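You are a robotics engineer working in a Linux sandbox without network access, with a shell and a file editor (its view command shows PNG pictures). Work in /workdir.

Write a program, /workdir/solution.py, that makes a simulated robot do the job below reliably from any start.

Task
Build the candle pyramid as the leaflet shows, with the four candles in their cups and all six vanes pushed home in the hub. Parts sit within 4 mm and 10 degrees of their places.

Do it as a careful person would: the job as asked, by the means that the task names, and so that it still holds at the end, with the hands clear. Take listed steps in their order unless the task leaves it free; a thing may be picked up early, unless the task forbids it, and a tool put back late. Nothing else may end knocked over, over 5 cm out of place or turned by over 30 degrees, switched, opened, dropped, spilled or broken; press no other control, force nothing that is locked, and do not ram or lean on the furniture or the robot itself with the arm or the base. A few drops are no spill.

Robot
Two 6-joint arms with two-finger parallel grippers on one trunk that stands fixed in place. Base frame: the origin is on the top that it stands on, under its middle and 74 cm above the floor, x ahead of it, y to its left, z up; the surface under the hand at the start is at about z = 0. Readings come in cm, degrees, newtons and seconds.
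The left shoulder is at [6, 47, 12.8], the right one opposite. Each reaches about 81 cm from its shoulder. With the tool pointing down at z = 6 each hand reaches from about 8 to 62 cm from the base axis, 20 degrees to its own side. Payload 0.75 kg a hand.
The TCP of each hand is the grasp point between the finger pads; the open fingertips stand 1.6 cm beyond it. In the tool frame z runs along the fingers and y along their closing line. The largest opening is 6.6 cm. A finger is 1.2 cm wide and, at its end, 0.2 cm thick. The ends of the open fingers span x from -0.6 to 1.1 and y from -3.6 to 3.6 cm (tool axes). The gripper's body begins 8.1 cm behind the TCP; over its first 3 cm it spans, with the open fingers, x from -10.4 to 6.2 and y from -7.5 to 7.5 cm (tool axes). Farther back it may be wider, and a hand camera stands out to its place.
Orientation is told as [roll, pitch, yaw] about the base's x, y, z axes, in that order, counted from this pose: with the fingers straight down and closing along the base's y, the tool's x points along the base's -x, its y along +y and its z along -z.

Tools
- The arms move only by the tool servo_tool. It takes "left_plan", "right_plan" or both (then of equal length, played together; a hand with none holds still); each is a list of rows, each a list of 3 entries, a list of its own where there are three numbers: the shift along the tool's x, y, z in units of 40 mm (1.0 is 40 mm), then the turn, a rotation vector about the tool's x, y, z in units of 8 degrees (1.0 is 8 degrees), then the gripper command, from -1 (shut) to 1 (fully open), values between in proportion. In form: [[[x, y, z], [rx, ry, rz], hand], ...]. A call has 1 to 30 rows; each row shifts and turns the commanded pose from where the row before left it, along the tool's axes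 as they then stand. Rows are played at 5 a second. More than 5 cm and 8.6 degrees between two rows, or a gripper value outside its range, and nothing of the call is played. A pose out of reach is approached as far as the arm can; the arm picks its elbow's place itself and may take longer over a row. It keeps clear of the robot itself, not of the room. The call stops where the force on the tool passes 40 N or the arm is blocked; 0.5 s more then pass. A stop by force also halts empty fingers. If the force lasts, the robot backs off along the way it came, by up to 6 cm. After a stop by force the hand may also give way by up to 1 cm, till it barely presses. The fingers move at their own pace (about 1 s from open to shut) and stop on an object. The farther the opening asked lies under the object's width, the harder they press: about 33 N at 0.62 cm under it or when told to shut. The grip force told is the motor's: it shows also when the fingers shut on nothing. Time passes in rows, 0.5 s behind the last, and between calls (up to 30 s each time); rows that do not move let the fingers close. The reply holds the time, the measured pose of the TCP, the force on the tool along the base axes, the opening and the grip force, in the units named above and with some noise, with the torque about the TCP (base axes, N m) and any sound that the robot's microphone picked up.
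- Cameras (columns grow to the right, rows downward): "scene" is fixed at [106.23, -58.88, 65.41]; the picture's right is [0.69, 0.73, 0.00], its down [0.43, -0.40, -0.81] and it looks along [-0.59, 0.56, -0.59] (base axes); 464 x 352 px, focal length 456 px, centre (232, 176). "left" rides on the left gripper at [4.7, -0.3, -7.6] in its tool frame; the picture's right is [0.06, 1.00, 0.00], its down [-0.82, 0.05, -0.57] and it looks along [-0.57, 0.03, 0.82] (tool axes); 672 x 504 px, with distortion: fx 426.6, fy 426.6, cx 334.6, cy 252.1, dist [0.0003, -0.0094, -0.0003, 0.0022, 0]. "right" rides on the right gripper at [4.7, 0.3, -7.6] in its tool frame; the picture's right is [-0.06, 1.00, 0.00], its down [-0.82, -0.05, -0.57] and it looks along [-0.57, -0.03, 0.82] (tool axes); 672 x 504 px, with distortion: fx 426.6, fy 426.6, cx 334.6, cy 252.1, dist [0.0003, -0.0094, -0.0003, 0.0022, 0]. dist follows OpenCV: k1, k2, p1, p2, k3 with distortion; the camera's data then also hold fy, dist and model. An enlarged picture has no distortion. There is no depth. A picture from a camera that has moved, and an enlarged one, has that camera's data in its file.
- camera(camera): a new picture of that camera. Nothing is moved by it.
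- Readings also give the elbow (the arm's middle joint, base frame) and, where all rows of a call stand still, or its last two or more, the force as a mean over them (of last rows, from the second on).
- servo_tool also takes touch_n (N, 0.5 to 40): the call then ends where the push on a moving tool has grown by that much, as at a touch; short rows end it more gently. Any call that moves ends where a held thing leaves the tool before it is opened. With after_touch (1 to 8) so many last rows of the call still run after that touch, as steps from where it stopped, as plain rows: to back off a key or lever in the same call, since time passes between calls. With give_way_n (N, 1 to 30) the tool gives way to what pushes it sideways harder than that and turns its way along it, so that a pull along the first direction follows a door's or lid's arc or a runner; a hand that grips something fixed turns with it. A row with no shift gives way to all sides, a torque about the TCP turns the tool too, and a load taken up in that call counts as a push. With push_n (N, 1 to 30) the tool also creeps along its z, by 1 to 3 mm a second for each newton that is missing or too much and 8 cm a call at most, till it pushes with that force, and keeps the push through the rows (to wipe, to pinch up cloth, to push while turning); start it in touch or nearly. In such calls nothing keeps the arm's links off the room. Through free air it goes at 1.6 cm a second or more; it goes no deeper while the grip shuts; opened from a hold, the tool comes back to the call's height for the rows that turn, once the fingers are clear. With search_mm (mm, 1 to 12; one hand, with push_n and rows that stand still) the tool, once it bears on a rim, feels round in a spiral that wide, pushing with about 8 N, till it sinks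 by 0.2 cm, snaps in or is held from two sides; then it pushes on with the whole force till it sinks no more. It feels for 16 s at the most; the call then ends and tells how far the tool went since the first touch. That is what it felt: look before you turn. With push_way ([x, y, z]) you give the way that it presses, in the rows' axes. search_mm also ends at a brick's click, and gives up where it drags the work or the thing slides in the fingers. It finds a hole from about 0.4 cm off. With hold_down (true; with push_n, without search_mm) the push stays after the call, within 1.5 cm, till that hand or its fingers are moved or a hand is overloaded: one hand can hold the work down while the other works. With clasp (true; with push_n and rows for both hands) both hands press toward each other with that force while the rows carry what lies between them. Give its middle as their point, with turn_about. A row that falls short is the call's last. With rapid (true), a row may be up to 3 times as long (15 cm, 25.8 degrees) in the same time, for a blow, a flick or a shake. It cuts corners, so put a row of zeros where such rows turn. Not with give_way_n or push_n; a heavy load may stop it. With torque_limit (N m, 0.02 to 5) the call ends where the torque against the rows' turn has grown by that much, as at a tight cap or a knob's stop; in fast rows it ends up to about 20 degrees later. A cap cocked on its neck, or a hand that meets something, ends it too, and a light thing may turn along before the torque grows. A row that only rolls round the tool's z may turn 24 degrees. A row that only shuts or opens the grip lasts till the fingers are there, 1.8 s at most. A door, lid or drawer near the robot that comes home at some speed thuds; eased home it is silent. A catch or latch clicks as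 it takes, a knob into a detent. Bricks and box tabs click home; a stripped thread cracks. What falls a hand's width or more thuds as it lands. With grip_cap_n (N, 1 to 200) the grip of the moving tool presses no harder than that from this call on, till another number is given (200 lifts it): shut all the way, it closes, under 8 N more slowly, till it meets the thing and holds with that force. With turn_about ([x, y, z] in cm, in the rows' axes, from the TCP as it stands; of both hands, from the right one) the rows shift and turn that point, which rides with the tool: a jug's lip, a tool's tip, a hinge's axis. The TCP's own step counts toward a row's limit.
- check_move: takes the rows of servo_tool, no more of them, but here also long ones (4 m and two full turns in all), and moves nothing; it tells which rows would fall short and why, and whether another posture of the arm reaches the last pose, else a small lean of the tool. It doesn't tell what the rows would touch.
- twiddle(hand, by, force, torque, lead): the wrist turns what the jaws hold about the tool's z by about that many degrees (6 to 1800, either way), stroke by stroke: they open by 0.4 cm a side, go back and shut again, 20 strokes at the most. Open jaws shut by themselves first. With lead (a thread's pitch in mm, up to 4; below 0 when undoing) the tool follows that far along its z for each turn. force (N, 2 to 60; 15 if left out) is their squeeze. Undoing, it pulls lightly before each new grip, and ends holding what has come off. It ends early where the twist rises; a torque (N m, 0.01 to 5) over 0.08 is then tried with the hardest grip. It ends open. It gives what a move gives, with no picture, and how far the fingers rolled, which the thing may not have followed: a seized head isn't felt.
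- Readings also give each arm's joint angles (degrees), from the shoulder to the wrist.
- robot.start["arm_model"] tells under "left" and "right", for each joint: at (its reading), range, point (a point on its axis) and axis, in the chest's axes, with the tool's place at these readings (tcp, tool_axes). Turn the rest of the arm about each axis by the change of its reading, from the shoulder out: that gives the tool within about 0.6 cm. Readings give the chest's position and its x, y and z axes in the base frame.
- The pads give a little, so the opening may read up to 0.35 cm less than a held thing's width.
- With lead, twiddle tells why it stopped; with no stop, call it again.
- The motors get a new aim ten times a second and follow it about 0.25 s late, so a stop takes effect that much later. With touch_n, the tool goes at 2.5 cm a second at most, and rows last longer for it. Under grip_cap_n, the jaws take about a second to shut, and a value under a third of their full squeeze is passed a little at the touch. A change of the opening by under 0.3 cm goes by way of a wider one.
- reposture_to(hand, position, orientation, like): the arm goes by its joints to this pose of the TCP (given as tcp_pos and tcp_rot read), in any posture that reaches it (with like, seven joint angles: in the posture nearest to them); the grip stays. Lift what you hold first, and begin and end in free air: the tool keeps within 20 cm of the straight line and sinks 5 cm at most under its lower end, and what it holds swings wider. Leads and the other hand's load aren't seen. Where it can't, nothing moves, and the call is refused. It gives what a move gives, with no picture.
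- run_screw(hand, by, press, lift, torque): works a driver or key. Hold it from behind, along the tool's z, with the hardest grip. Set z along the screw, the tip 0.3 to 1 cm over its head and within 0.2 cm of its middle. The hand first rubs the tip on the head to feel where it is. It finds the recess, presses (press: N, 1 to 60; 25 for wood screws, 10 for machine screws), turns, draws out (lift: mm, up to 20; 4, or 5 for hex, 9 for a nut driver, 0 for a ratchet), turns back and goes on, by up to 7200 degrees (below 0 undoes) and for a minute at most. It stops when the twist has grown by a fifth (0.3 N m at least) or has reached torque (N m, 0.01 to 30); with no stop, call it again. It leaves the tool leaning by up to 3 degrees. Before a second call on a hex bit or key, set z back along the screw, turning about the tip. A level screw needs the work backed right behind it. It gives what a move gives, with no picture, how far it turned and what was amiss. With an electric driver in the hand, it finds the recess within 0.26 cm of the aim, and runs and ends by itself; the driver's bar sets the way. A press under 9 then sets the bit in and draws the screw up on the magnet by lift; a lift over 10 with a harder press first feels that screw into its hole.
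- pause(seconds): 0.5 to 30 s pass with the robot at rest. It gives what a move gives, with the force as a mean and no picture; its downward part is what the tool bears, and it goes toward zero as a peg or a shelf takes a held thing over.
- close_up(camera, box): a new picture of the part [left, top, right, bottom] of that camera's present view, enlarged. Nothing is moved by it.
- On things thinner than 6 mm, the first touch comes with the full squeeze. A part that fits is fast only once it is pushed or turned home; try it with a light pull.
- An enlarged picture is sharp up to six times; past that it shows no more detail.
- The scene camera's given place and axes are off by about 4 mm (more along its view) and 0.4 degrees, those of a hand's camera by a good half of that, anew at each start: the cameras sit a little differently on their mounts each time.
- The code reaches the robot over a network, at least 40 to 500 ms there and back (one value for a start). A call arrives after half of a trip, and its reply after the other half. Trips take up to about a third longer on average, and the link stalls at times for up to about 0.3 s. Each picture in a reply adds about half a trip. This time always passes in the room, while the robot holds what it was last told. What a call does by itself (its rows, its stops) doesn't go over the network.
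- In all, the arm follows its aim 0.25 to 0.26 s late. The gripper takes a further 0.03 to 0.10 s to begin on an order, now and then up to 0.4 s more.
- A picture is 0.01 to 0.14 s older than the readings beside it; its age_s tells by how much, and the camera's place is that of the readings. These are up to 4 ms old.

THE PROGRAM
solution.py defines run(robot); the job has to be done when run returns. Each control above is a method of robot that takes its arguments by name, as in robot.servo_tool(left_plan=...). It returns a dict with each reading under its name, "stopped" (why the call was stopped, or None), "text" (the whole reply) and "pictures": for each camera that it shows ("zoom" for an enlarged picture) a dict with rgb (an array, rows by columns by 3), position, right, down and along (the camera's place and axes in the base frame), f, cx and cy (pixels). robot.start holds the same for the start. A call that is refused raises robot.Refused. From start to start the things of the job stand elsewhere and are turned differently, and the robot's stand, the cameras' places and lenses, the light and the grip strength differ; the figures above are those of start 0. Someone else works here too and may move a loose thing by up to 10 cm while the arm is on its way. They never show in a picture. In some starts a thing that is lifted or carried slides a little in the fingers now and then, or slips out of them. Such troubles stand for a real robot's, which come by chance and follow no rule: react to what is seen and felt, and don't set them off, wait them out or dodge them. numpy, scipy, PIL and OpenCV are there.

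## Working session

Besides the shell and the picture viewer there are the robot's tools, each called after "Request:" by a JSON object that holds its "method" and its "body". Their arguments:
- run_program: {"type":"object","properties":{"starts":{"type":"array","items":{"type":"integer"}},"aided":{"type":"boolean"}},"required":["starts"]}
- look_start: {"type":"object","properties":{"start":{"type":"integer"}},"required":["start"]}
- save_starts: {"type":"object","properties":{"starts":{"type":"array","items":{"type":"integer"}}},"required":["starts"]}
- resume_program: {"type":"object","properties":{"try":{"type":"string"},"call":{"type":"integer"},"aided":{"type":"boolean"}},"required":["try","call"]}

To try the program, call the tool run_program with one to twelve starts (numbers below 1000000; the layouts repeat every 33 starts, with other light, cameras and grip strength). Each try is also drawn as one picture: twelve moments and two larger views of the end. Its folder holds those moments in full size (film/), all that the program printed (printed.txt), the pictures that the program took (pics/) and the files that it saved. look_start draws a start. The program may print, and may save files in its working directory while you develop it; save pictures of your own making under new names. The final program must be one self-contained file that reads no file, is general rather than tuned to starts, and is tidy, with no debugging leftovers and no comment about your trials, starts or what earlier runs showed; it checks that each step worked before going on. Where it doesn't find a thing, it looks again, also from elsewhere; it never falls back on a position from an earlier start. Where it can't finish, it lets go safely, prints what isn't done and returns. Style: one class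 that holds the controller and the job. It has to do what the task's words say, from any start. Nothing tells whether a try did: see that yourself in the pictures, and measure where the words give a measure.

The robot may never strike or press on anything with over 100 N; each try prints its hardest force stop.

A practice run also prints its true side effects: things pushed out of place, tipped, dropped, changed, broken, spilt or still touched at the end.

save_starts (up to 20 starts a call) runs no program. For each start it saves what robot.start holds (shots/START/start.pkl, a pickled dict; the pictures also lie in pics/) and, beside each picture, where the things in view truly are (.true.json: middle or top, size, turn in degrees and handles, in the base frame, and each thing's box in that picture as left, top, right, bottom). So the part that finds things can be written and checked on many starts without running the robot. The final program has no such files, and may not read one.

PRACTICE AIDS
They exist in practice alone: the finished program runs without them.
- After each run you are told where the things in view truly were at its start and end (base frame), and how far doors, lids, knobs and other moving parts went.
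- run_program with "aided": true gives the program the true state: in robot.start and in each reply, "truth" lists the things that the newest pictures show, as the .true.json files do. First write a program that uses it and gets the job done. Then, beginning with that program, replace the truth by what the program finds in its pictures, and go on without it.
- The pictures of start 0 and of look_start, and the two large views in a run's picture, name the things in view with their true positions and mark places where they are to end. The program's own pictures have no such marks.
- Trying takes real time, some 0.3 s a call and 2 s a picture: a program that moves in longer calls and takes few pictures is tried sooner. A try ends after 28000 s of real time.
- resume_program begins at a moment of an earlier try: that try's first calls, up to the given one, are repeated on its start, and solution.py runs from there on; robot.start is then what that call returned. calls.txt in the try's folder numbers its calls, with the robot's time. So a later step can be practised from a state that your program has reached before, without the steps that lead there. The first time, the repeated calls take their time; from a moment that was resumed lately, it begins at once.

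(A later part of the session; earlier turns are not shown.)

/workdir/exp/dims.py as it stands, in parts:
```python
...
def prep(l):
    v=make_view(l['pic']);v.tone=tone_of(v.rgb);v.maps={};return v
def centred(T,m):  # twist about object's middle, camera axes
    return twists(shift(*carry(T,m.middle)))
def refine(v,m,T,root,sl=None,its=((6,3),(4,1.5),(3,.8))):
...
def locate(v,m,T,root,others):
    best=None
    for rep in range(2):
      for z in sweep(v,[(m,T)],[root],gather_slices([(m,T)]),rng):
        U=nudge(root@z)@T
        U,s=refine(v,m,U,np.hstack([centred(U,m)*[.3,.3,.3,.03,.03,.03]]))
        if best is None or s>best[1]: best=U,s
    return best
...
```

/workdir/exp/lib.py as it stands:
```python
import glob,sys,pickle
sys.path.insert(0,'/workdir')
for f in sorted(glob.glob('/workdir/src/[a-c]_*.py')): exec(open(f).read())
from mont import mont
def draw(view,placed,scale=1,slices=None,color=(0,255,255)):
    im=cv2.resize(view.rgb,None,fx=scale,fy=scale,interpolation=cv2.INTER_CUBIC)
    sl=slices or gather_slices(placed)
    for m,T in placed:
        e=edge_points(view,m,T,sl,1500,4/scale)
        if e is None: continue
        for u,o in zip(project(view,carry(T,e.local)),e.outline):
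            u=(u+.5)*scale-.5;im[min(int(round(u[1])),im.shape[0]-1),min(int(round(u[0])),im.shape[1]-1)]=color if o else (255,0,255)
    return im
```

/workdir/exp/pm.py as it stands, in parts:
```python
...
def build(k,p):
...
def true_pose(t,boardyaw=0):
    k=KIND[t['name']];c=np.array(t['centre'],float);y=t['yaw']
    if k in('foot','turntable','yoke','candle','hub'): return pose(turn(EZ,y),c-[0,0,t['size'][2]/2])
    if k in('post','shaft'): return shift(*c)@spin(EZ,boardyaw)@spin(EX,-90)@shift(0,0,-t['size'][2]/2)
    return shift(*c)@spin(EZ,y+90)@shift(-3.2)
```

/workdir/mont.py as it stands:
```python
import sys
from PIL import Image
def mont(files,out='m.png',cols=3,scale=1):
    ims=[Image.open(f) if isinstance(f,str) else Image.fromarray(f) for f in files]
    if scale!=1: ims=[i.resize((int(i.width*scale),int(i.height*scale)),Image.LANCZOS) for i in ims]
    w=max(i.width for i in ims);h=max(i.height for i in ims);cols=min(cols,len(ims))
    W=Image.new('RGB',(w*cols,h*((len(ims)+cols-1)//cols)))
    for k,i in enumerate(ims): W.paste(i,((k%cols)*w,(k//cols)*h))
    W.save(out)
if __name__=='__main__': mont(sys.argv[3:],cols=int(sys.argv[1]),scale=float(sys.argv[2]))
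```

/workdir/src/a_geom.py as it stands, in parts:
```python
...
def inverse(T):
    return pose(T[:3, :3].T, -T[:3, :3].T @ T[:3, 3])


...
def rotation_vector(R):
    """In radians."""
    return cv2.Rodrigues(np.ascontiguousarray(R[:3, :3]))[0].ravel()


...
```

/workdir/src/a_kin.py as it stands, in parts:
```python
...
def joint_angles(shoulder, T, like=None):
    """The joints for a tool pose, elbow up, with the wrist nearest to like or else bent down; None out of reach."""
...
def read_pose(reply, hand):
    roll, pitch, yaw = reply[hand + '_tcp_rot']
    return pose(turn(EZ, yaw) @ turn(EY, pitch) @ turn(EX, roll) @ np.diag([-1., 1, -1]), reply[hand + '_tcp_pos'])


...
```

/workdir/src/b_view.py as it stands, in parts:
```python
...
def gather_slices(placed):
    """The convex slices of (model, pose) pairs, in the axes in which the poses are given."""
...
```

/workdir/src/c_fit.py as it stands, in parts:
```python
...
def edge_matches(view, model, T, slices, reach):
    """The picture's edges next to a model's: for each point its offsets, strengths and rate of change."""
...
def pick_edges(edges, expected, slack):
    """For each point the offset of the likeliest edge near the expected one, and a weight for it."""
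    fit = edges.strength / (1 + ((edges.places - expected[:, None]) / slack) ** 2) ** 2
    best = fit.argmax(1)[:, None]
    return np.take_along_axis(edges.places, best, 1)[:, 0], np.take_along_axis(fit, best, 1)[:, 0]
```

View /workdir/m.png

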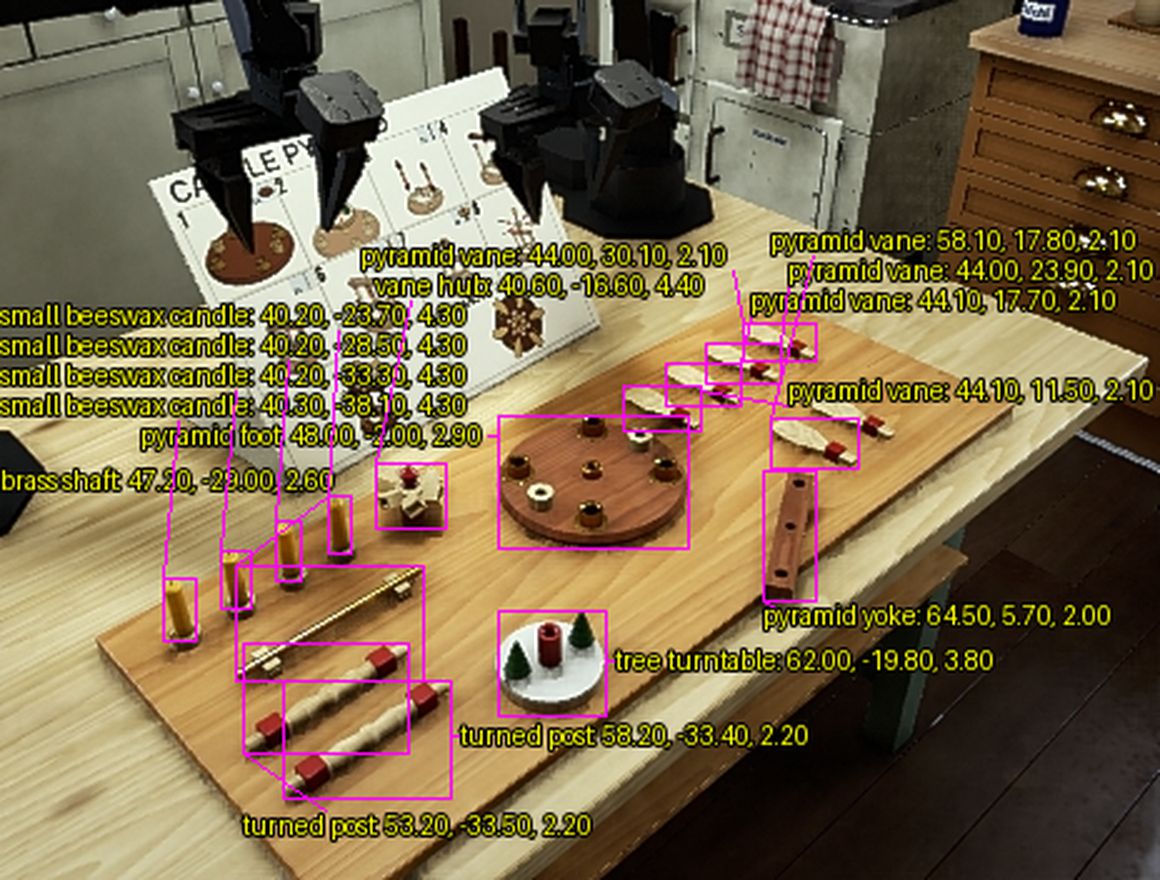

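```bash
cd /workdir/exp; cat > an8.py <<'E'
from lib import *
np.set_printoptions(precision=2,suppress=True,linewidth=200)
SH={'left':np.array([6,47,12.8]),'right':np.array([6,-47,12.8])}
for run in (0,5):
    M=pickle.load(open(f'../runs/008_start{run}/moves.pkl','rb'))
    print(run)
    for m in M:
        if m['tag'] not in('sweep','rand'): continue
        h=m['h'];q=m['qs'][-1];st=m['state']
        qm=joint_angles(SH[h],read_pose(st,h),q)
        if run==0 or m['tag']=='sweep': print(m['tag'],len(m['qs']),q,qm-q,st[h+'_contact_force'])
E
python3 an8.py
```

```text
0
sweep 1 [ 50.18   4.77 113.2  -12.91  24.03  17.38] [ 0.34  0.56 -0.02 -0.33  0.26  0.49] [1.1, 1.8, 3.0]
sweep 1 [ 50.06   4.62 112.95 -13.41  23.63  16.88] [0.19 0.76 0.2  0.12 0.3  0.05] [0.3, -0.1, 1.4]
sweep 1 [ 49.94   4.47 112.7  -13.91  23.23  16.38] [ 0.27  0.89  0.45 -0.78  0.43  0.8 ] [-1.1, -1.5, 0.9]
sweep 1 [ 49.82   4.32 112.45 -14.41  22.83  15.88] [ 0.32  1.02  0.72 -0.76  0.21  0.79] [-0.8, -1.5, -1.2]
sweep 1 [ 49.7    4.17 112.2  -14.91  22.43  15.38] [ 0.16  1.15  0.73 -0.38  0.19  0.36] [-1.5, -1.0, -1.4]
sweep 1 [ 49.58   4.02 111.95 -15.41  22.03  14.88] [0.23 1.29 0.66 0.13 0.34 0.06] [-1.8, -0.8, -2.3]
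sweep 1 [ 49.7    4.17 112.2  -14.91  22.43  15.38] [ 0.1   1.13  0.35 -0.41 -0.05 -0.03] [-0.1, 0.2, -1.4]
sweep 1 [ 49.82   4.32 112.45 -14.41  22.83  15.88] [-0.06  0.99  0.02 -0.26  0.37  0.08] [-0.2, 0.0, -0.8]
sweep 1 [ 49.94   4.47 112.7  -13.91  23.23  16.38] [-0.15  0.83 -0.15 -0.03 -0.04 -0.22] [1.4, 2.9, 0.2]
sweep 1 [ 50.06   4.62 112.95 -13.41  23.63  16.88] [-0.16  0.69  0.02 -0.63 -0.1   0.31] [1.8, 2.0, 1.9]
sweep 1 [ 50.18   4.77 113.2  -12.91  24.03  17.38] [-0.26  0.55 -0.11 -0.31 -0.38  0.1 ] [1.0, -0.7, 1.3]
sweep 1 [ 50.3    4.92 113.45 -12.41  24.43  17.88] [-0.11  0.47  0.05 -0.65 -0.45  0.47] [0.7, 0.2, 1.9]
sweep 1 [ 50.42   5.07 113.7  -11.91  24.83  18.38] [-0.    0.53 -0.09 -0.83 -0.18  0.92] [-0.5, 0.7, 1.8]
sweep 1 [ 50.54   5.22 113.95 -11.41  25.23  18.88] [-0.12  0.54 -0.23 -0.38 -0.15  0.01] [0.3, 0.2, 2.3]
sweep 1 [ 50.66   5.37 114.2  -10.91  25.63  19.38] [-0.32  0.52 -0.15  0.71 -0.34 -1.04] [-0.7, -0.3, 1.6]
sweep 1 [ 50.78   5.52 114.45 -10.41  26.03  19.88] [-0.27  0.45  0.04 -0.27 -0.3   0.  ] [0.3, 0.7, 1.5]
sweep 1 [ 50.9    5.67 114.7   -9.91  26.43  20.38] [-0.01  0.5  -0.1  -0.66 -0.25  0.61] [0.7, 0.0, 2.1]
sweep 1 [ 51.02   5.82 114.95  -9.41  26.83  20.88] [-0.14  0.4  -0.23 -0.5  -0.03  0.33] [1.1, -0.3, 3.0]
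sweep 1 [ 50.9    5.67 114.7   -9.91  26.43  20.38] [ 0.02  0.57  0.06 -0.08  0.17 -0.08] [-0.7, -0.7, 2.7]
sweep 1 [ 50.78   5.52 114.45 -10.41  26.03  19.88] [ 0.06  0.68  0.39  0.24  0.39 -0.16] [-2.1, -3.3, 0.2]
sweep 1 [ 50.66   5.37 114.2  -10.91  25.63  19.38] [0.23 0.84 0.43 0.15 0.58 0.29] [-2.9, -3.8, -0.3]
sweep 1 [ 50.54   5.22 113.95 -11.41  25.23  18.88] [0.28 0.98 0.58 0.   0.37 0.37] [-0.9, -1.1, -2.3]
sweep 1 [ 50.42   5.07 113.7  -11.91  24.83  18.38] [ 0.13  1.1   0.69  0.29  0.48 -0.17] [-1.0, -1.0, -3.0]
sweep 1 [ 50.3    4.92 113.45 -12.41  24.43  17.88] [ 0.04  1.24  0.55  0.38  0.4  -0.08] [-1.4, -0.8, -2.3]
sweep 1 [ 50.18   4.77 113.2  -12.91  24.03  17.38] [0.14 1.43 0.47 0.1  0.35 0.21] [-1.5, -1.3, -1.8]
sweep 1 [ 50.06   4.62 112.95 -13.41  23.63  16.88] [ 0.18  1.49  0.56  0.27  0.3  -0.1 ] [0.0, 0.1, -2.9]
sweep 1 [ 49.94   4.47 112.7  -13.91  23.23  16.38] [ 0.06  1.6   0.75  0.39  0.28 -0.38] [0.1, 0.6, -5.0]
rand 1 [ 50.17   5.38 112.86 -12.16  25.32  19.6 ] [-0.06  0.73  0.55  0.08 -0.04 -0.45] [-1.9, -0.9, -0.1]
rand 1 [ 50.66   4.48 114.03 -11.71  24.18  15.99] [-0.21  1.62 -0.03 -0.36  0.17  0.16] [5.0, 5.8, -0.4]
rand 1 [ 50.54   4.42 113.07 -13.39  25.22  17.32] [-0.12  1.63  0.81 -0.   -0.21  0.15] [0.9, -0.3, -4.4]
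rand 2 [ 49.9    4.76 113.1  -11.54  23.86  18.66] [ 0.08  1.29  0.49 -0.21  0.52 -0.23] [-1.7, -0.9, -2.1]
rand 3 [ 50.67   5.2  113.26 -12.47  24.34  19.37] [-0.29  0.84  0.18  0.46  0.33 -0.48] [-2.2, -0.5, -0.7]
rand 1 [ 49.95   4.83 113.52 -12.66  24.75  17.88] [-0.02  1.22 -0.09  0.36  0.2  -0.21] [0.7, 0.8, -1.4]
rand 2 [ 50.48   4.71 113.66 -11.49  23.25  17.19] [-0.31  1.3  -0.12 -0.18  0.48 -0.22] [3.3, 3.9, -0.3]
rand 4 [ 50.73   5.48 114.43 -14.24  25.48  19.62] [-0.3   0.55 -0.17  0.24  0.01 -0.28] [1.3, 1.2, 2.1]
rand 4 [ 50.51   5.13 113.89 -12.11  25.36  17.89] [-0.04  0.91  0.38 -0.31 -0.1   0.14] [0.1, 1.1, 1.5]
rand 2 [ 50.04   4.43 114.27 -11.39  23.4   19.17] [-0.02  1.56  0.03  0.61  0.47 -0.83] [1.9, 3.7, -1.3]
rand 2 [ 50.43   4.74 112.88 -13.7   23.06  16.18] [-0.33  1.25  0.57  0.49  0.61 -0.31] [-0.5, -1.1, -1.7]
rand 3 [ 49.89   4.43 114.12 -12.34  23.24  17.98] [ 0.09  1.56  0.06  0.2  -0.18 -0.61] [4.1, 5.4, -2.6]
rand 3 [ 50.3    4.56 113.32 -10.92  24.06  17.9 ] [-0.34  1.34  0.8  -0.   -0.29 -0.54] [-1.9, -1.2, -3.6]
rand 3 [ 50.71   4.6  113.9  -12.47  25.35  17.32] [-0.37  1.32  0.14  0.79  0.26 -0.74] [0.8, 1.0, -2.5]
rand 3 [ 50.17   5.36 114.28 -11.88  25.97  18.81] [ 0.11  0.66 -0.23 -0.05  0.09  0.09] [-0.8, -1.4, 1.2]
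rand 1 [ 50.62   5.39 112.99 -10.46  24.08  17.87] [-0.36  0.73  0.02  0.59  0.88 -0.97] [-3.3, -5.2, 0.6]
rand 1 [ 50.61   4.72 113.83 -13.53  23.96  17.42] [-0.3   1.41 -0.34  0.77  0.15 -0.45] [4.1, 3.8, 0.5]
rand 1 [ 50.05   4.36 113.99 -10.61  23.56  16.53] [ 0.29  1.72 -0.4  -0.91  0.56  0.53] [4.5, 5.0, -1.0]
rand 2 [ 49.9    5.1  113.19 -12.16  25.73  19.33] [ 0.01  1.    0.42  0.63 -0.18 -0.82] [-4.0, -2.9, -1.2]
rand 3 [ 50.7    5.44 113.63 -12.4   22.95  16.29] [-0.16  0.68 -0.04  0.04  0.28  0.19] [0.5, -0.2, 2.7]
rand 3 [ 50.64   4.84 112.46 -13.56  25.26  16.52] [-0.11  1.27  0.6   0.31 -0.04 -0.27] [0.1, -1.0, -2.6]
rand 2 [ 50.01   4.66 113.67 -11.06  23.53  18.28] [ 0.16  1.4  -0.24 -0.51  0.23  0.5 ] [1.4, 3.3, 1.0]
rand 3 [ 50.25   5.01 114.08 -13.54  24.42  16.28] [-0.11  1.08 -0.2   0.35 -0.17 -0.32] [1.3, 3.2, 0.3]
rand 3 [ 50.31   5.27 114.45 -12.5   23.78  18.2 ] [-0.22  0.76 -0.03 -0.18  0.11 -0.05] [2.4, 2.1, 2.2]
rand 2 [ 49.93   4.95 114.05 -10.84  25.96  17.35] [ 0.14  1.14  0.36 -0.22 -0.45 -0.04] [1.3, 1.7, -1.4]
rand 4 [ 50.06   4.45 113.32 -11.18  23.58  19.28] [-0.06  1.54  0.65  0.68  0.36 -0.99] [-0.1, 0.4, -2.9]
rand 3 [ 50.01   5.08 114.09 -10.68  23.35  19.17] [ 0.02  0.92  0.06 -0.17  0.02 -0.06] [1.9, 2.8, 2.2]
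rand 3 [ 50.56   4.61 113.04 -10.58  23.99  17.04] [-0.37  1.42  0.95  0.32 -0.29 -0.65] [-1.4, -0.8, -3.4]
rand 3 [ 49.95   4.9  113.16 -12.23  24.76  18.44] [-0.03  1.11  0.55  0.59  0.04 -0.64] [-1.6, -2.2, -2.4]
rand 4 [ 50.23   5.38 114.12 -10.67  24.26  18.8 ] [-0.37  0.61 -0.14  0.01  0.22 -0.3 ] [-1.9, -2.5, 1.0]
5
sweep 1 [ 55.35  15.23  98.41 -17.27  29.39  24.84] [-0.06  0.28  0.4   0.46 -0.12 -0.51] [1.1, 2.7, 2.7]
sweep 1 [ 55.23  15.08  98.16 -17.77  28.99  24.34] [ 0.06  0.47  0.6   0.69  0.34 -0.48] [-1.5, 0.0, 1.2]
sweep 1 [ 55.11  14.93  97.91 -18.27  28.59  23.84] [-0.03  0.61  0.64  0.79  0.69 -0.76] [-2.4, -3.3, -1.1]
sweep 1 [ 54.99  14.78  97.66 -18.77  28.19  23.34] [ 0.1   0.72  0.69  0.43  0.72 -0.36] [-1.1, -4.9, -1.3]
sweep 1 [ 54.87  14.63  97.41 -19.27  27.79  22.84] [ 0.11  0.9   0.83 -0.06  0.37  0.13] [-1.6, -1.0, -0.7]
sweep 1 [ 54.75  14.48  97.16 -19.77  27.39  22.34] [ 0.02  1.06  0.98  0.17  0.27 -0.26] [-0.3, 0.4, -2.1]
sweep 1 [ 54.87  14.63  97.41 -19.27  27.79  22.84] [-0.13  0.87  0.73  0.23 -0.11 -0.37] [-0.5, 0.8, -2.3]
sweep 1 [ 54.99  14.78  97.66 -18.77  28.19  23.34] [-0.2   0.72  0.43 -0.25 -0.19  0.04] [1.7, 1.9, -0.6]
sweep 1 [ 55.11  14.93  97.91 -18.27  28.59  23.84] [-0.23  0.54  0.28 -0.26 -0.17 -0.  ] [1.8, 3.3, -0.2]
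sweep 1 [ 55.23  15.08  98.16 -17.77  28.99  24.34] [-0.22  0.4   0.24 -0.42 -0.07  0.15] [2.6, 2.5, 2.4]
sweep 1 [ 55.35  15.23  98.41 -17.27  29.39  24.84] [-0.34  0.25  0.29  0.14 -0.34 -0.46] [1.3, 1.6, 2.1]
sweep 1 [ 55.47  15.38  98.66 -16.77  29.79  25.34] [-0.38  0.15  0.11  0.1   0.24 -0.42] [-1.1, -0.9, 1.4]
sweep 1 [ 55.59  15.53  98.91 -16.27  30.19  25.84] [-0.08  0.09  0.29 -0.69 -0.08  0.53] [1.2, 1.4, 2.3]
sweep 1 [ 55.71  15.68  99.16 -15.77  30.59  26.34] [-0.21  0.1   0.27  0.11 -0.36 -0.16] [0.0, 0.4, 1.7]
sweep 1 [ 55.83  15.83  99.41 -15.27  30.99  26.84] [-0.34  0.14  0.35  0.15 -0.23 -0.46] [1.0, 0.9, 1.9]
sweep 1 [ 55.95  15.98  99.66 -14.77  31.39  27.34] [-0.18  0.04  0.52 -0.49 -0.48  0.45] [0.0, 1.3, 2.1]
sweep 1 [ 56.07  16.13  99.91 -14.27  31.79  27.84] [-0.34  0.13  0.36 -0.2  -0.24 -0.  ] [1.0, -0.1, 1.2]
sweep 1 [ 56.19  16.28 100.16 -13.77  32.19  28.34] [-0.22  0.12  0.25 -0.16 -0.02  0.08] [0.3, 0.9, 2.1]
sweep 1 [ 56.07  16.13  99.91 -14.27  31.79  27.84] [-0.06  0.33  0.51 -0.16  0.26  0.36] [0.1, 0.1, 1.9]
sweep 1 [ 55.95  15.98  99.66 -14.77  31.39  27.34] [ 0.03  0.47  0.76  0.25  0.3  -0.36] [-2.6, -2.2, -0.1]
sweep 1 [ 55.83  15.83  99.41 -15.27  30.99  26.84] [ 0.12  0.57  1.06 -0.11  0.16  0.33] [-1.8, -2.5, -0.6]
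sweep 1 [ 55.71  15.68  99.16 -15.77  30.59  26.34] [ 0.12  0.77  0.97 -0.03  0.44  0.21] [-3.0, -3.7, -0.2]
sweep 1 [ 55.59  15.53  98.91 -16.27  30.19  25.84] [ 0.05  0.9   0.7   0.08  0.52 -0.01] [-2.2, -2.3, -1.3]
sweep 1 [ 55.47  15.38  98.66 -16.77  29.79  25.34] [ 0.05  1.03  0.91  0.19  0.41 -0.1 ] [-1.6, -1.8, -2.3]
sweep 1 [ 55.35  15.23  98.41 -17.27  29.39  24.84] [0.05 1.17 1.   0.09 0.35 0.01] [-0.6, -0.7, -2.1]
sweep 1 [ 55.23  15.08  98.16 -17.77  28.99  24.34] [-0.03  1.33  0.85  0.57  0.49 -0.4 ] [-1.4, -1.0, -3.5]
sweep 1 [ 55.11  14.93  97.91 -18.27  28.59  23.84] [0.03 1.42 1.06 0.08 0.07 0.06] [0.7, 2.2, -2.7]
```

```bash
cd /workdir/exp; cat > an8b.py <<'E'
from dims import *
np.set_printoptions(precision=2,suppress=True,linewidth=200)
P=json.load(open('P.json'))
f=P['foot']
for k in ('R','Rt','sx','cx','cy','sr','cr','cm','fr','br'): f[k]*=1.014
f.update(cd=.1,ci=.75,cm=.85,bt=.68,bm=.56,bi=.45,bd=.1,sm=.63,si=.52,sd=.12)
m=build('foot',f)
out=[]
for run in (0,5,10):
    L=pickle.load(open(f'/workdir/runs/008_start{run}/log.pkl','rb'))
    t=[t for t in L[0]['truth'] if 'foot' in t['name']][0];F=true_pose(t);print(t)
    ims=[]
    for i,l in enumerate(L):
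        if l['tag'] not in('pose','fine','foot'): continue
        v=prep(l);T=inverse(v.told)@F
        a=.007 if l['cam']=='scene' else .045
        root=np.hstack([np.diag([.4,.4,.4,a,a,a]),centred(T,m)*[.05,.05,.05,.02,.02,.02]])
        U,s=locate(v,m,T,root,None)
        U,s=refine(v,m,U,centred(U,m)*[.3,.3,.3,.03,.03,.03],its=((3,1),(3,.8)))
        e=edge_matches(v,m,U,gather_slices([(m,U)]),3);r,w=pick_edges(e,np.zeros(len(e.rates)),.8)
        D=U@inverse(T)
        print(run,i,l['cam'],l['tag'],round(s,2),np.degrees(rotation_vector(D)),D[:3,3])
        out.append(dict(run=run,i=i,cam=l['cam'],tag=l['tag'],U=U,s=s,H=e.rates.T@(e.rates*w[:,None]),told=v.told,F=F,state=l['state'],cmd=l['cmd']))
        if run==0 and len(ims)<7: ims.append(draw(v,[(m,U)]))
    if run==0: mont(ims[1:],'../m.png',3)
pickle.dump(out,open('cal.pkl','wb'))
E
time python3 an8b.py
```

```text
{'name': 'pyramid foot', 'centre': [48.0, -2.0, 2.9], 'size': [17.3, 17.3, 3.0], 'yaw': 90.0, 'tilt': 0, 'foot_top_z': [1.4, 4.4]}
0 1 scene foot 0.45 [-0.22 -0.38 -0.17] [ 0.43 -0.14  0.46]
0 2 right pose 0.4 [-0.2  -1.25 -2.52] [-0.06  0.11 -0.26]
0 3 right pose 0.39 [-2.24  0.65 -1.52] [ 0.14 -0.16 -0.03]
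0 4 right pose 0.37 [-1.15  2.32 -0.42] [ 0.37 -0.39 -0.28]
0 5 right pose 0.43 [-0.2  -1.13 -2.69] [-0.1  0.1 -0.1]
0 6 right pose 0.41 [-1.56 -0.3  -2.32] [0.05 0.07 0.04]
0 7 right pose 0.42 [ 0.02 -1.2  -2.59] [-0.14  0.13 -0.23]
0 8 right pose 0.4 [ 2.28  1.48 -0.58] [-0.46 -0.25 -0.69]
0 9 right pose 0.4 [-1.97  0.31 -2.07] [ 0.08 -0.06  0.07]
0 10 right pose 0.39 [ 0.54 -0.75 -2.84] [-0.43  0.23 -0.15]
0 11 right pose 0.37 [-1.84  0.25 -2.18] [0.03 0.05 0.1 ]
0 12 right pose 0.43 [ 1.69 -0.95 -2.51] [-0.36  0.34 -0.27]
0 13 right pose 0.36 [-1.7   1.98 -0.55] [ 0.24 -0.3  -0.17]
0 14 right pose 0.39 [ 2.61  0.1  -0.93] [ 0.09  0.08 -0.79]
0 15 right pose 0.38 [-2.11  1.19 -1.41] [ 0.18 -0.18  0.04]
0 16 right pose 0.4 [-1.89  1.19 -0.61] [ 0.21 -0.11 -0.23]
0 17 right pose 0.39 [-2.22  0.86 -1.42] [ 0.11 -0.18  0.01]
0 18 right pose 0.39 [ 0.99 -1.13 -2.43] [-0.33  0.36 -0.18]
0 19 right pose 0.36 [-0.46  2.55 -0.15] [ 0.28 -0.47 -0.41]
0 20 right pose 0.36 [-0.99  2.37 -0.14] [ 0.3  -0.43 -0.4 ]
0 21 right pose 0.4 [ 2.82  0.73 -1.35] [-0.38  0.04 -0.52]
0 22 right pose 0.35 [-0.8  -1.05 -2.2 ] [-0.36 -0.15 -0.51]
0 23 right pose 0.34 [-1.39  2.26 -0.74] [ 0.24 -0.25 -0.09]
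0 24 right fine 0.35 [-1.63  1.3  -0.21] [ 0.26 -0.13 -0.43]
0 25 right fine 0.35 [-1.66  1.23 -0.21] [ 0.23 -0.08 -0.41]
0 26 right fine 0.35 [-1.65  1.31 -0.25] [ 0.22 -0.07 -0.41]
0 27 right fine 0.37 [-1.67  1.18 -0.29] [ 0.24 -0.05 -0.43]
0 28 right fine 0.37 [-1.66  1.2  -0.18] [ 0.26 -0.06 -0.4 ]
0 29 right fine 0.35 [-1.64  1.23 -0.2 ] [ 0.26 -0.05 -0.42]
0 30 right fine 0.37 [-1.6   1.29 -0.18] [ 0.24 -0.09 -0.42]
0 31 right fine 0.36 [-1.52  1.21 -0.15] [ 0.25 -0.08 -0.43]
0 32 right fine 0.35 [-1.53  1.37 -0.17] [ 0.18 -0.12 -0.43]
0 33 right fine 0.36 [-1.59  1.43 -0.07] [ 0.21 -0.19 -0.43]
0 34 right fine 0.35 [-1.64  1.37 -0.15] [ 0.19 -0.17 -0.41]
0 35 right fine 0.36 [-1.56  1.3  -0.16] [ 0.2  -0.1  -0.45]
0 36 right fine 0.37 [-1.63  1.32 -0.23] [ 0.19 -0.11 -0.41]
0 37 right fine 0.36 [-1.6   1.27 -0.21] [ 0.2  -0.05 -0.42]
0 38 right fine 0.35 [-1.56  1.28 -0.19] [ 0.24 -0.09 -0.45]
0 39 right fine 0.37 [-1.56  1.29 -0.19] [ 0.21 -0.08 -0.43]
0 40 right fine 0.36 [-1.63  1.24 -0.26] [ 0.2  -0.09 -0.43]
0 41 right fine 0.37 [-1.61  1.13 -0.21] [ 0.24 -0.08 -0.46]
0 42 right fine 0.36 [-1.61  1.24 -0.24] [ 0.2  -0.08 -0.44]
0 43 right fine 0.38 [-1.59  1.33 -0.21] [ 0.17 -0.09 -0.44]
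0 44 right fine 0.35 [-1.55  1.35 -0.13] [ 0.21 -0.11 -0.43]
0 45 right fine 0.34 [-1.65  1.29 -0.22] [ 0.21 -0.08 -0.4 ]
0 46 right fine 0.34 [-1.55  1.41 -0.2 ] [ 0.14 -0.07 -0.47]
0 47 right fine 0.37 [-1.65  1.18 -0.22] [ 0.23 -0.07 -0.43]
0 48 left pose 0.37 [ 1.33 -0.49 -4.78] [ 0.06  0.1  -0.47]
0 49 left pose 0.38 [ 1.26  4.62 -3.67] [-0.49  0.3  -0.45]
0 50 left pose 0.37 [-2.5   3.   -4.96] [ 0.1   0.13 -0.67]
0 51 left pose 0.4 [ 2.9   3.63 -3.47] [-0.39  0.48 -0.98]
0 52 left pose 0.41 [ 2.35  1.6  -5.64] [-0.41  0.59 -0.91]
0 53 left pose 0.37 [-2.19  1.83 -5.3 ] [ 0.07  0.01 -0.56]
0 54 left pose 0.4 [ 2.14  3.1  -5.3 ] [-0.63  0.4  -0.97]
0 55 left pose 0.38 [ 1.65  1.86 -6.05] [-0.54  0.69 -0.78]
{'name': 'pyramid foot', 'centre': [49.0, 5.0, 2.9], 'size': [17.3, 17.3, 3.0], 'yaw': 90.0, 'tilt': 0, 'foot_top_z': [1.4, 4.4]}
5 1 scene foot 0.45 [ 0.22  0.12 -0.38] [ 0.14  0.05 -0.03]
5 2 right pose 0.31 [ 2.44  1.47 -2.45] [-0.04  0.12  0.8 ]
5 3 right pose 0.29 [ 0.93 -0.72 -3.01] [0.07 0.03 0.79]
5 4 right pose 0.28 [-1.5  -0.86 -2.74] [ 0.48 -0.16  0.63]
5 5 right pose 0.32 [ 2.6   1.49 -1.84] [-0.14  0.14  0.86]
5 6 right pose 0.3 [-1.34  3.03 -0.82] [-0.49 -0.57  0.44]
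5 7 right pose 0.28 [-0.34  0.2  -3.99] [ 0.17 -0.18  0.63]
5 8 right pose 0.29 [ 0.69 -1.05 -3.07] [0.21 0.04 0.84]
5 9 right pose 0.32 [-0.86  3.44 -1.8 ] [-0.45  0.03  1.21]
5 10 right pose 0.29 [ 1.89  1.31 -3.28] [-0.03  0.26  0.77]
5 11 right pose 0.24 [ 2.27  1.21 -3.04] [ 0.39 -0.46  0.67]
5 12 right pose 0.27 [ 1.27  0.67 -3.66] [ 0.07 -0.16  0.73]
5 13 right pose 0.28 [ 0.81  1.57 -4.04] [0.01 0.47 0.85]
5 14 right pose 0.29 [ 0.7   0.47 -3.97] [ 0.12 -0.28  0.57]
5 15 right pose 0.32 [ 1.61  2.87 -1.07] [-0.38 -0.02  0.89]
5 16 right pose 0.28 [-1.33 -0.73 -3.3 ] [ 0.42 -0.2   0.66]
5 17 right pose 0.28 [-0.72 -0.66 -3.68] [ 0.27 -0.19  0.7 ]
5 18 right pose 0.31 [ 2.02  2.47 -2.36] [-0.35  0.28  0.86]
5 19 right pose 0.25 [ 1.92  1.8  -3.11] [ 0.05 -0.25  0.72]
5 20 right pose 0.3 [ 0.47  3.44 -2.21] [-0.35  0.16  1.03]
5 21 right pose 0.26 [ 1.3   1.14 -3.77] [ 0.08 -0.21  0.42]
5 22 right pose 0.33 [ 1.47  3.21 -1.04] [-0.52  0.01  0.88]
5 23 right pose 0.29 [ 0.95  2.6  -3.14] [-0.78  0.28  0.69]
5 24 right fine 0.29 [-0.76  1.94 -3.94] [ 0.31 -0.24  0.43]
5 25 right fine 0.28 [-0.66  1.84 -3.92] [ 0.37 -0.19  0.42]
5 26 right fine 0.29 [-0.69  1.91 -3.94] [ 0.36 -0.18  0.41]
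5 27 right fine 0.31 [-0.66  2.05 -3.83] [ 0.35 -0.16  0.41]
5 28 right fine 0.3 [-0.7   1.95 -3.98] [ 0.38 -0.22  0.44]
5 29 right fine 0.26 [-0.64  2.02 -3.86] [ 0.29 -0.16  0.4 ]
5 30 right fine 0.29 [-0.75  1.81 -3.95] [ 0.36 -0.22  0.42]
5 31 right fine 0.28 [-0.7   1.95 -3.96] [ 0.25 -0.21  0.41]
5 32 right fine 0.26 [-0.77  1.75 -4.03] [ 0.28 -0.25  0.39]
5 33 right fine 0.28 [-0.89  1.76 -4.07] [ 0.25 -0.31  0.46]
5 34 right fine 0.29 [-0.79  1.76 -4.03] [ 0.27 -0.27  0.38]
5 35 right fine 0.26 [-0.7   1.62 -4.06] [ 0.37 -0.22  0.35]
5 36 right fine 0.28 [-0.72  1.96 -4.03] [ 0.27 -0.23  0.42]
5 37 right fine 0.29 [-0.74  1.86 -3.98] [ 0.35 -0.21  0.4 ]
5 38 right fine 0.27 [-0.71  1.85 -4.06] [ 0.31 -0.22  0.44]
5 39 right fine 0.28 [-0.73  1.95 -4.04] [ 0.31 -0.27  0.39]
5 40 right fine 0.3 [-0.65  1.79 -3.98] [ 0.35 -0.24  0.39]
5 41 right fine 0.3 [-0.72  1.9  -3.97] [ 0.3  -0.18  0.41]
5 42 right fine 0.29 [-0.73  1.92 -4.  ] [ 0.26 -0.24  0.41]
5 43 right fine 0.28 [-0.63  1.79 -3.93] [ 0.35 -0.18  0.39]
5 44 right fine 0.3 [-0.77  1.84 -3.96] [ 0.37 -0.21  0.4 ]
5 45 right fine 0.29 [-0.67  1.72 -3.95] [ 0.42 -0.2   0.41]
5 46 right fine 0.28 [-0.71  2.08 -3.94] [ 0.26 -0.2   0.41]
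5 47 right fine 0.29 [-0.7   1.85 -3.9 ] [ 0.4  -0.21  0.4 ]
5 48 left pose 0.41 [ 0.54 -0.49  0.99] [ 0.    0.34 -0.06]
5 49 left pose 0.45 [-0.13 -0.99  0.75] [ 0.17  0.13 -0.1 ]
5 50 left pose 0.43 [-0.22 -0.99  0.66] [ 0.18  0.02 -0.11]
5 51 left pose 0.39 [-0.12 -0.96  0.59] [ 0.19  0.14 -0.04]
5 52 left pose 0.4 [ 0.1  -0.94  0.62] [ 0.15  0.18 -0.08]
5 53 left pose 0.41 [ 0.05 -0.88  0.55] [ 0.14  0.17 -0.03]
5 54 left pose 0.42 [ 0.29 -0.95  0.79] [ 0.2   0.22 -0.07]
5 55 left pose 0.43 [ 0.34 -0.87  0.8 ] [ 0.2   0.2  -0.08]
{'name': 'pyramid foot', 'centre': [49.2, 5.9, 2.9], 'size': [17.3, 17.3, 3.0], 'yaw': 89.0, 'tilt': 0, 'foot_top_z': [1.4, 4.4]}
10 1 scene foot 0.54 [ 0.27  0.61 -0.06] [ 0.01 -0.49 -0.05]
10 2 right pose 0.31 [-2.66  3.22 -2.12] [-0.61 -0.52 -1.49]
10 3 right pose 0.3 [ 0.21  5.61 -1.84] [-1.27 -0.2  -1.14]
10 4 right pose 0.33 [-2.97  3.33 -2.66] [-0.61 -0.54 -1.51]
10 5 right pose 0.28 [ 2.45  0.7  -4.5 ] [-0.51  1.01 -0.46]
10 6 right pose 0.27 [ 2.62  4.78 -2.62] [-1.51  0.16 -0.79]
10 7 right pose 0.3 [ 2.09  3.43 -1.29] [-1.3 -0.  -1. ]
10 8 right pose 0.28 [ 0.55  5.86 -2.24] [-1.44 -0.13 -1.13]
10 9 right pose 0.34 [-0.09  0.02 -2.98] [ 0.43  0.02 -1.74]
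10 10 right pose 0.29 [ 0.69  3.5  -0.8 ] [-1.29 -0.17 -1.25]
10 11 right pose 0.32 [-1.67  3.54 -1.28] [-0.48 -0.82 -1.25]
10 12 right pose 0.26 [-1.89  2.34 -1.2 ] [-1.16  0.24 -1.25]
10 13 right pose 0.29 [-0.6   3.86 -0.82] [-1.13 -0.33 -1.32]
10 14 right pose 0.29 [-0.19  3.13 -0.52] [-0.31 -1.14 -1.46]
10 15 right pose 0.3 [ 0.47  3.55 -0.75] [-1.31  0.08 -1.2 ]
10 16 right pose 0.34 [-2.89  1.72 -3.79] [-0.1  -0.41 -1.44]
10 17 right pose 0.29 [ 3.07  4.25 -2.78] [-1.4   0.22 -0.76]
10 18 right pose 0.3 [ 2.24  4.5  -2.  ] [-1.35 -0.05 -0.91]
10 19 right pose 0.31 [-2.8   2.3  -2.27] [ 0.09 -0.8  -1.25]
10 20 right pose 0.27 [-1.88  2.61 -1.09] [-1.12 -0.28 -1.37]
10 21 right pose 0.34 [-1.48  0.65 -2.39] [ 0.24 -0.42 -1.59]
10 22 right pose 0.26 [ 0.05  2.9  -0.88] [-1.3   0.13 -1.28]
10 23 right pose 0.34 [-2.72  1.4  -3.82] [ 0.05 -0.39 -1.41]
10 24 right fine 0.28 [ 2.25  1.23 -1.85] [-1.7  -0.09 -0.92]
10 25 right fine 0.28 [ 2.19  1.18 -2.02] [-1.7  -0.17 -0.95]
10 26 right fine 0.29 [ 2.28  1.32 -1.9 ] [-1.73 -0.15 -0.97]
10 27 right fine 0.28 [ 2.25  1.19 -1.89] [-1.7  -0.18 -1.02]
10 28 right fine 0.3 [ 2.24  1.24 -1.96] [-1.71 -0.17 -0.98]
10 29 right fine 0.3 [ 2.14  1.28 -1.99] [-1.75 -0.16 -0.96]
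10 30 right fine 0.3 [ 2.2   1.22 -1.85] [-1.71 -0.09 -0.94]
10 31 right fine 0.28 [ 2.2   1.27 -1.9 ] [-1.74 -0.08 -0.92]
10 32 right fine 0.29 [ 2.23  1.2  -1.86] [-1.67 -0.02 -0.92]
10 33 right fine 0.28 [ 2.25  1.32 -1.97] [-1.74  0.03 -0.88]
10 34 right fine 0.3 [ 2.2   1.3  -1.94] [-1.7  -0.01 -0.93]
10 35 right fine 0.29 [ 2.21  1.21 -1.82] [-1.68 -0.07 -0.95]
10 36 right fine 0.28 [ 2.24  1.07 -1.98] [-1.64 -0.06 -0.98]
10 37 right fine 0.29 [ 2.19  1.3  -1.84] [-1.75 -0.15 -0.97]
10 38 right fine 0.28 [ 2.24  1.26 -1.83] [-1.71 -0.06 -0.97]
10 39 right fine 0.29 [ 2.22  1.33 -1.85] [-1.74 -0.1  -0.92]
10 40 right fine 0.28 [ 2.26  1.26 -1.96] [-1.71 -0.13 -0.95]
10 41 right fine 0.28 [ 2.18  1.25 -1.92] [-1.73 -0.05 -0.92]
10 42 right fine 0.29 [ 2.23  1.31 -1.95] [-1.74 -0.13 -0.93]
10 43 right fine 0.29 [ 2.3   1.36 -1.93] [-1.69 -0.14 -0.98]
10 44 right fine 0.27 [ 2.16  1.3  -1.79] [-1.74 -0.08 -0.99]
10 45 right fine 0.29 [ 2.25  1.37 -1.84] [-1.74 -0.15 -0.99]
10 46 right fine 0.28 [ 2.27  1.39 -1.78] [-1.68 -0.09 -0.99]
10 47 right fine 0.29 [ 2.24  1.28 -1.85] [-1.72 -0.1  -0.99]
10 48 left pose 0.4 [-2.35 -0.15 -3.4 ] [-0.66 -0.7  -0.24]
10 49 left pose 0.45 [-1.03  4.36 -0.34] [-0.62  0.06  0.22]
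10 50 left pose 0.47 [ 3.25  0.97 -2.58] [-0.22  0.49 -0.46]
10 51 left pose 0.45 [-0.97  4.17 -0.28] [-0.52  0.32  0.14]
10 52 left pose 0.41 [-0.68  4.34 -0.28] [-0.61 -0.03 -0.13]
10 53 left pose 0.42 [-2.44  3.5  -0.86] [-0.73 -0.2   0.13]
10 54 left pose 0.39 [-1.51  4.15 -0.44] [-0.57 -0.31 -0.17]
10 55 left pose 0.39 [-3.32  2.14 -1.82] [-0.93 -0.31  0.17]
real	0m21.167s
user	0m37.405s
sys	0m1.078s
```

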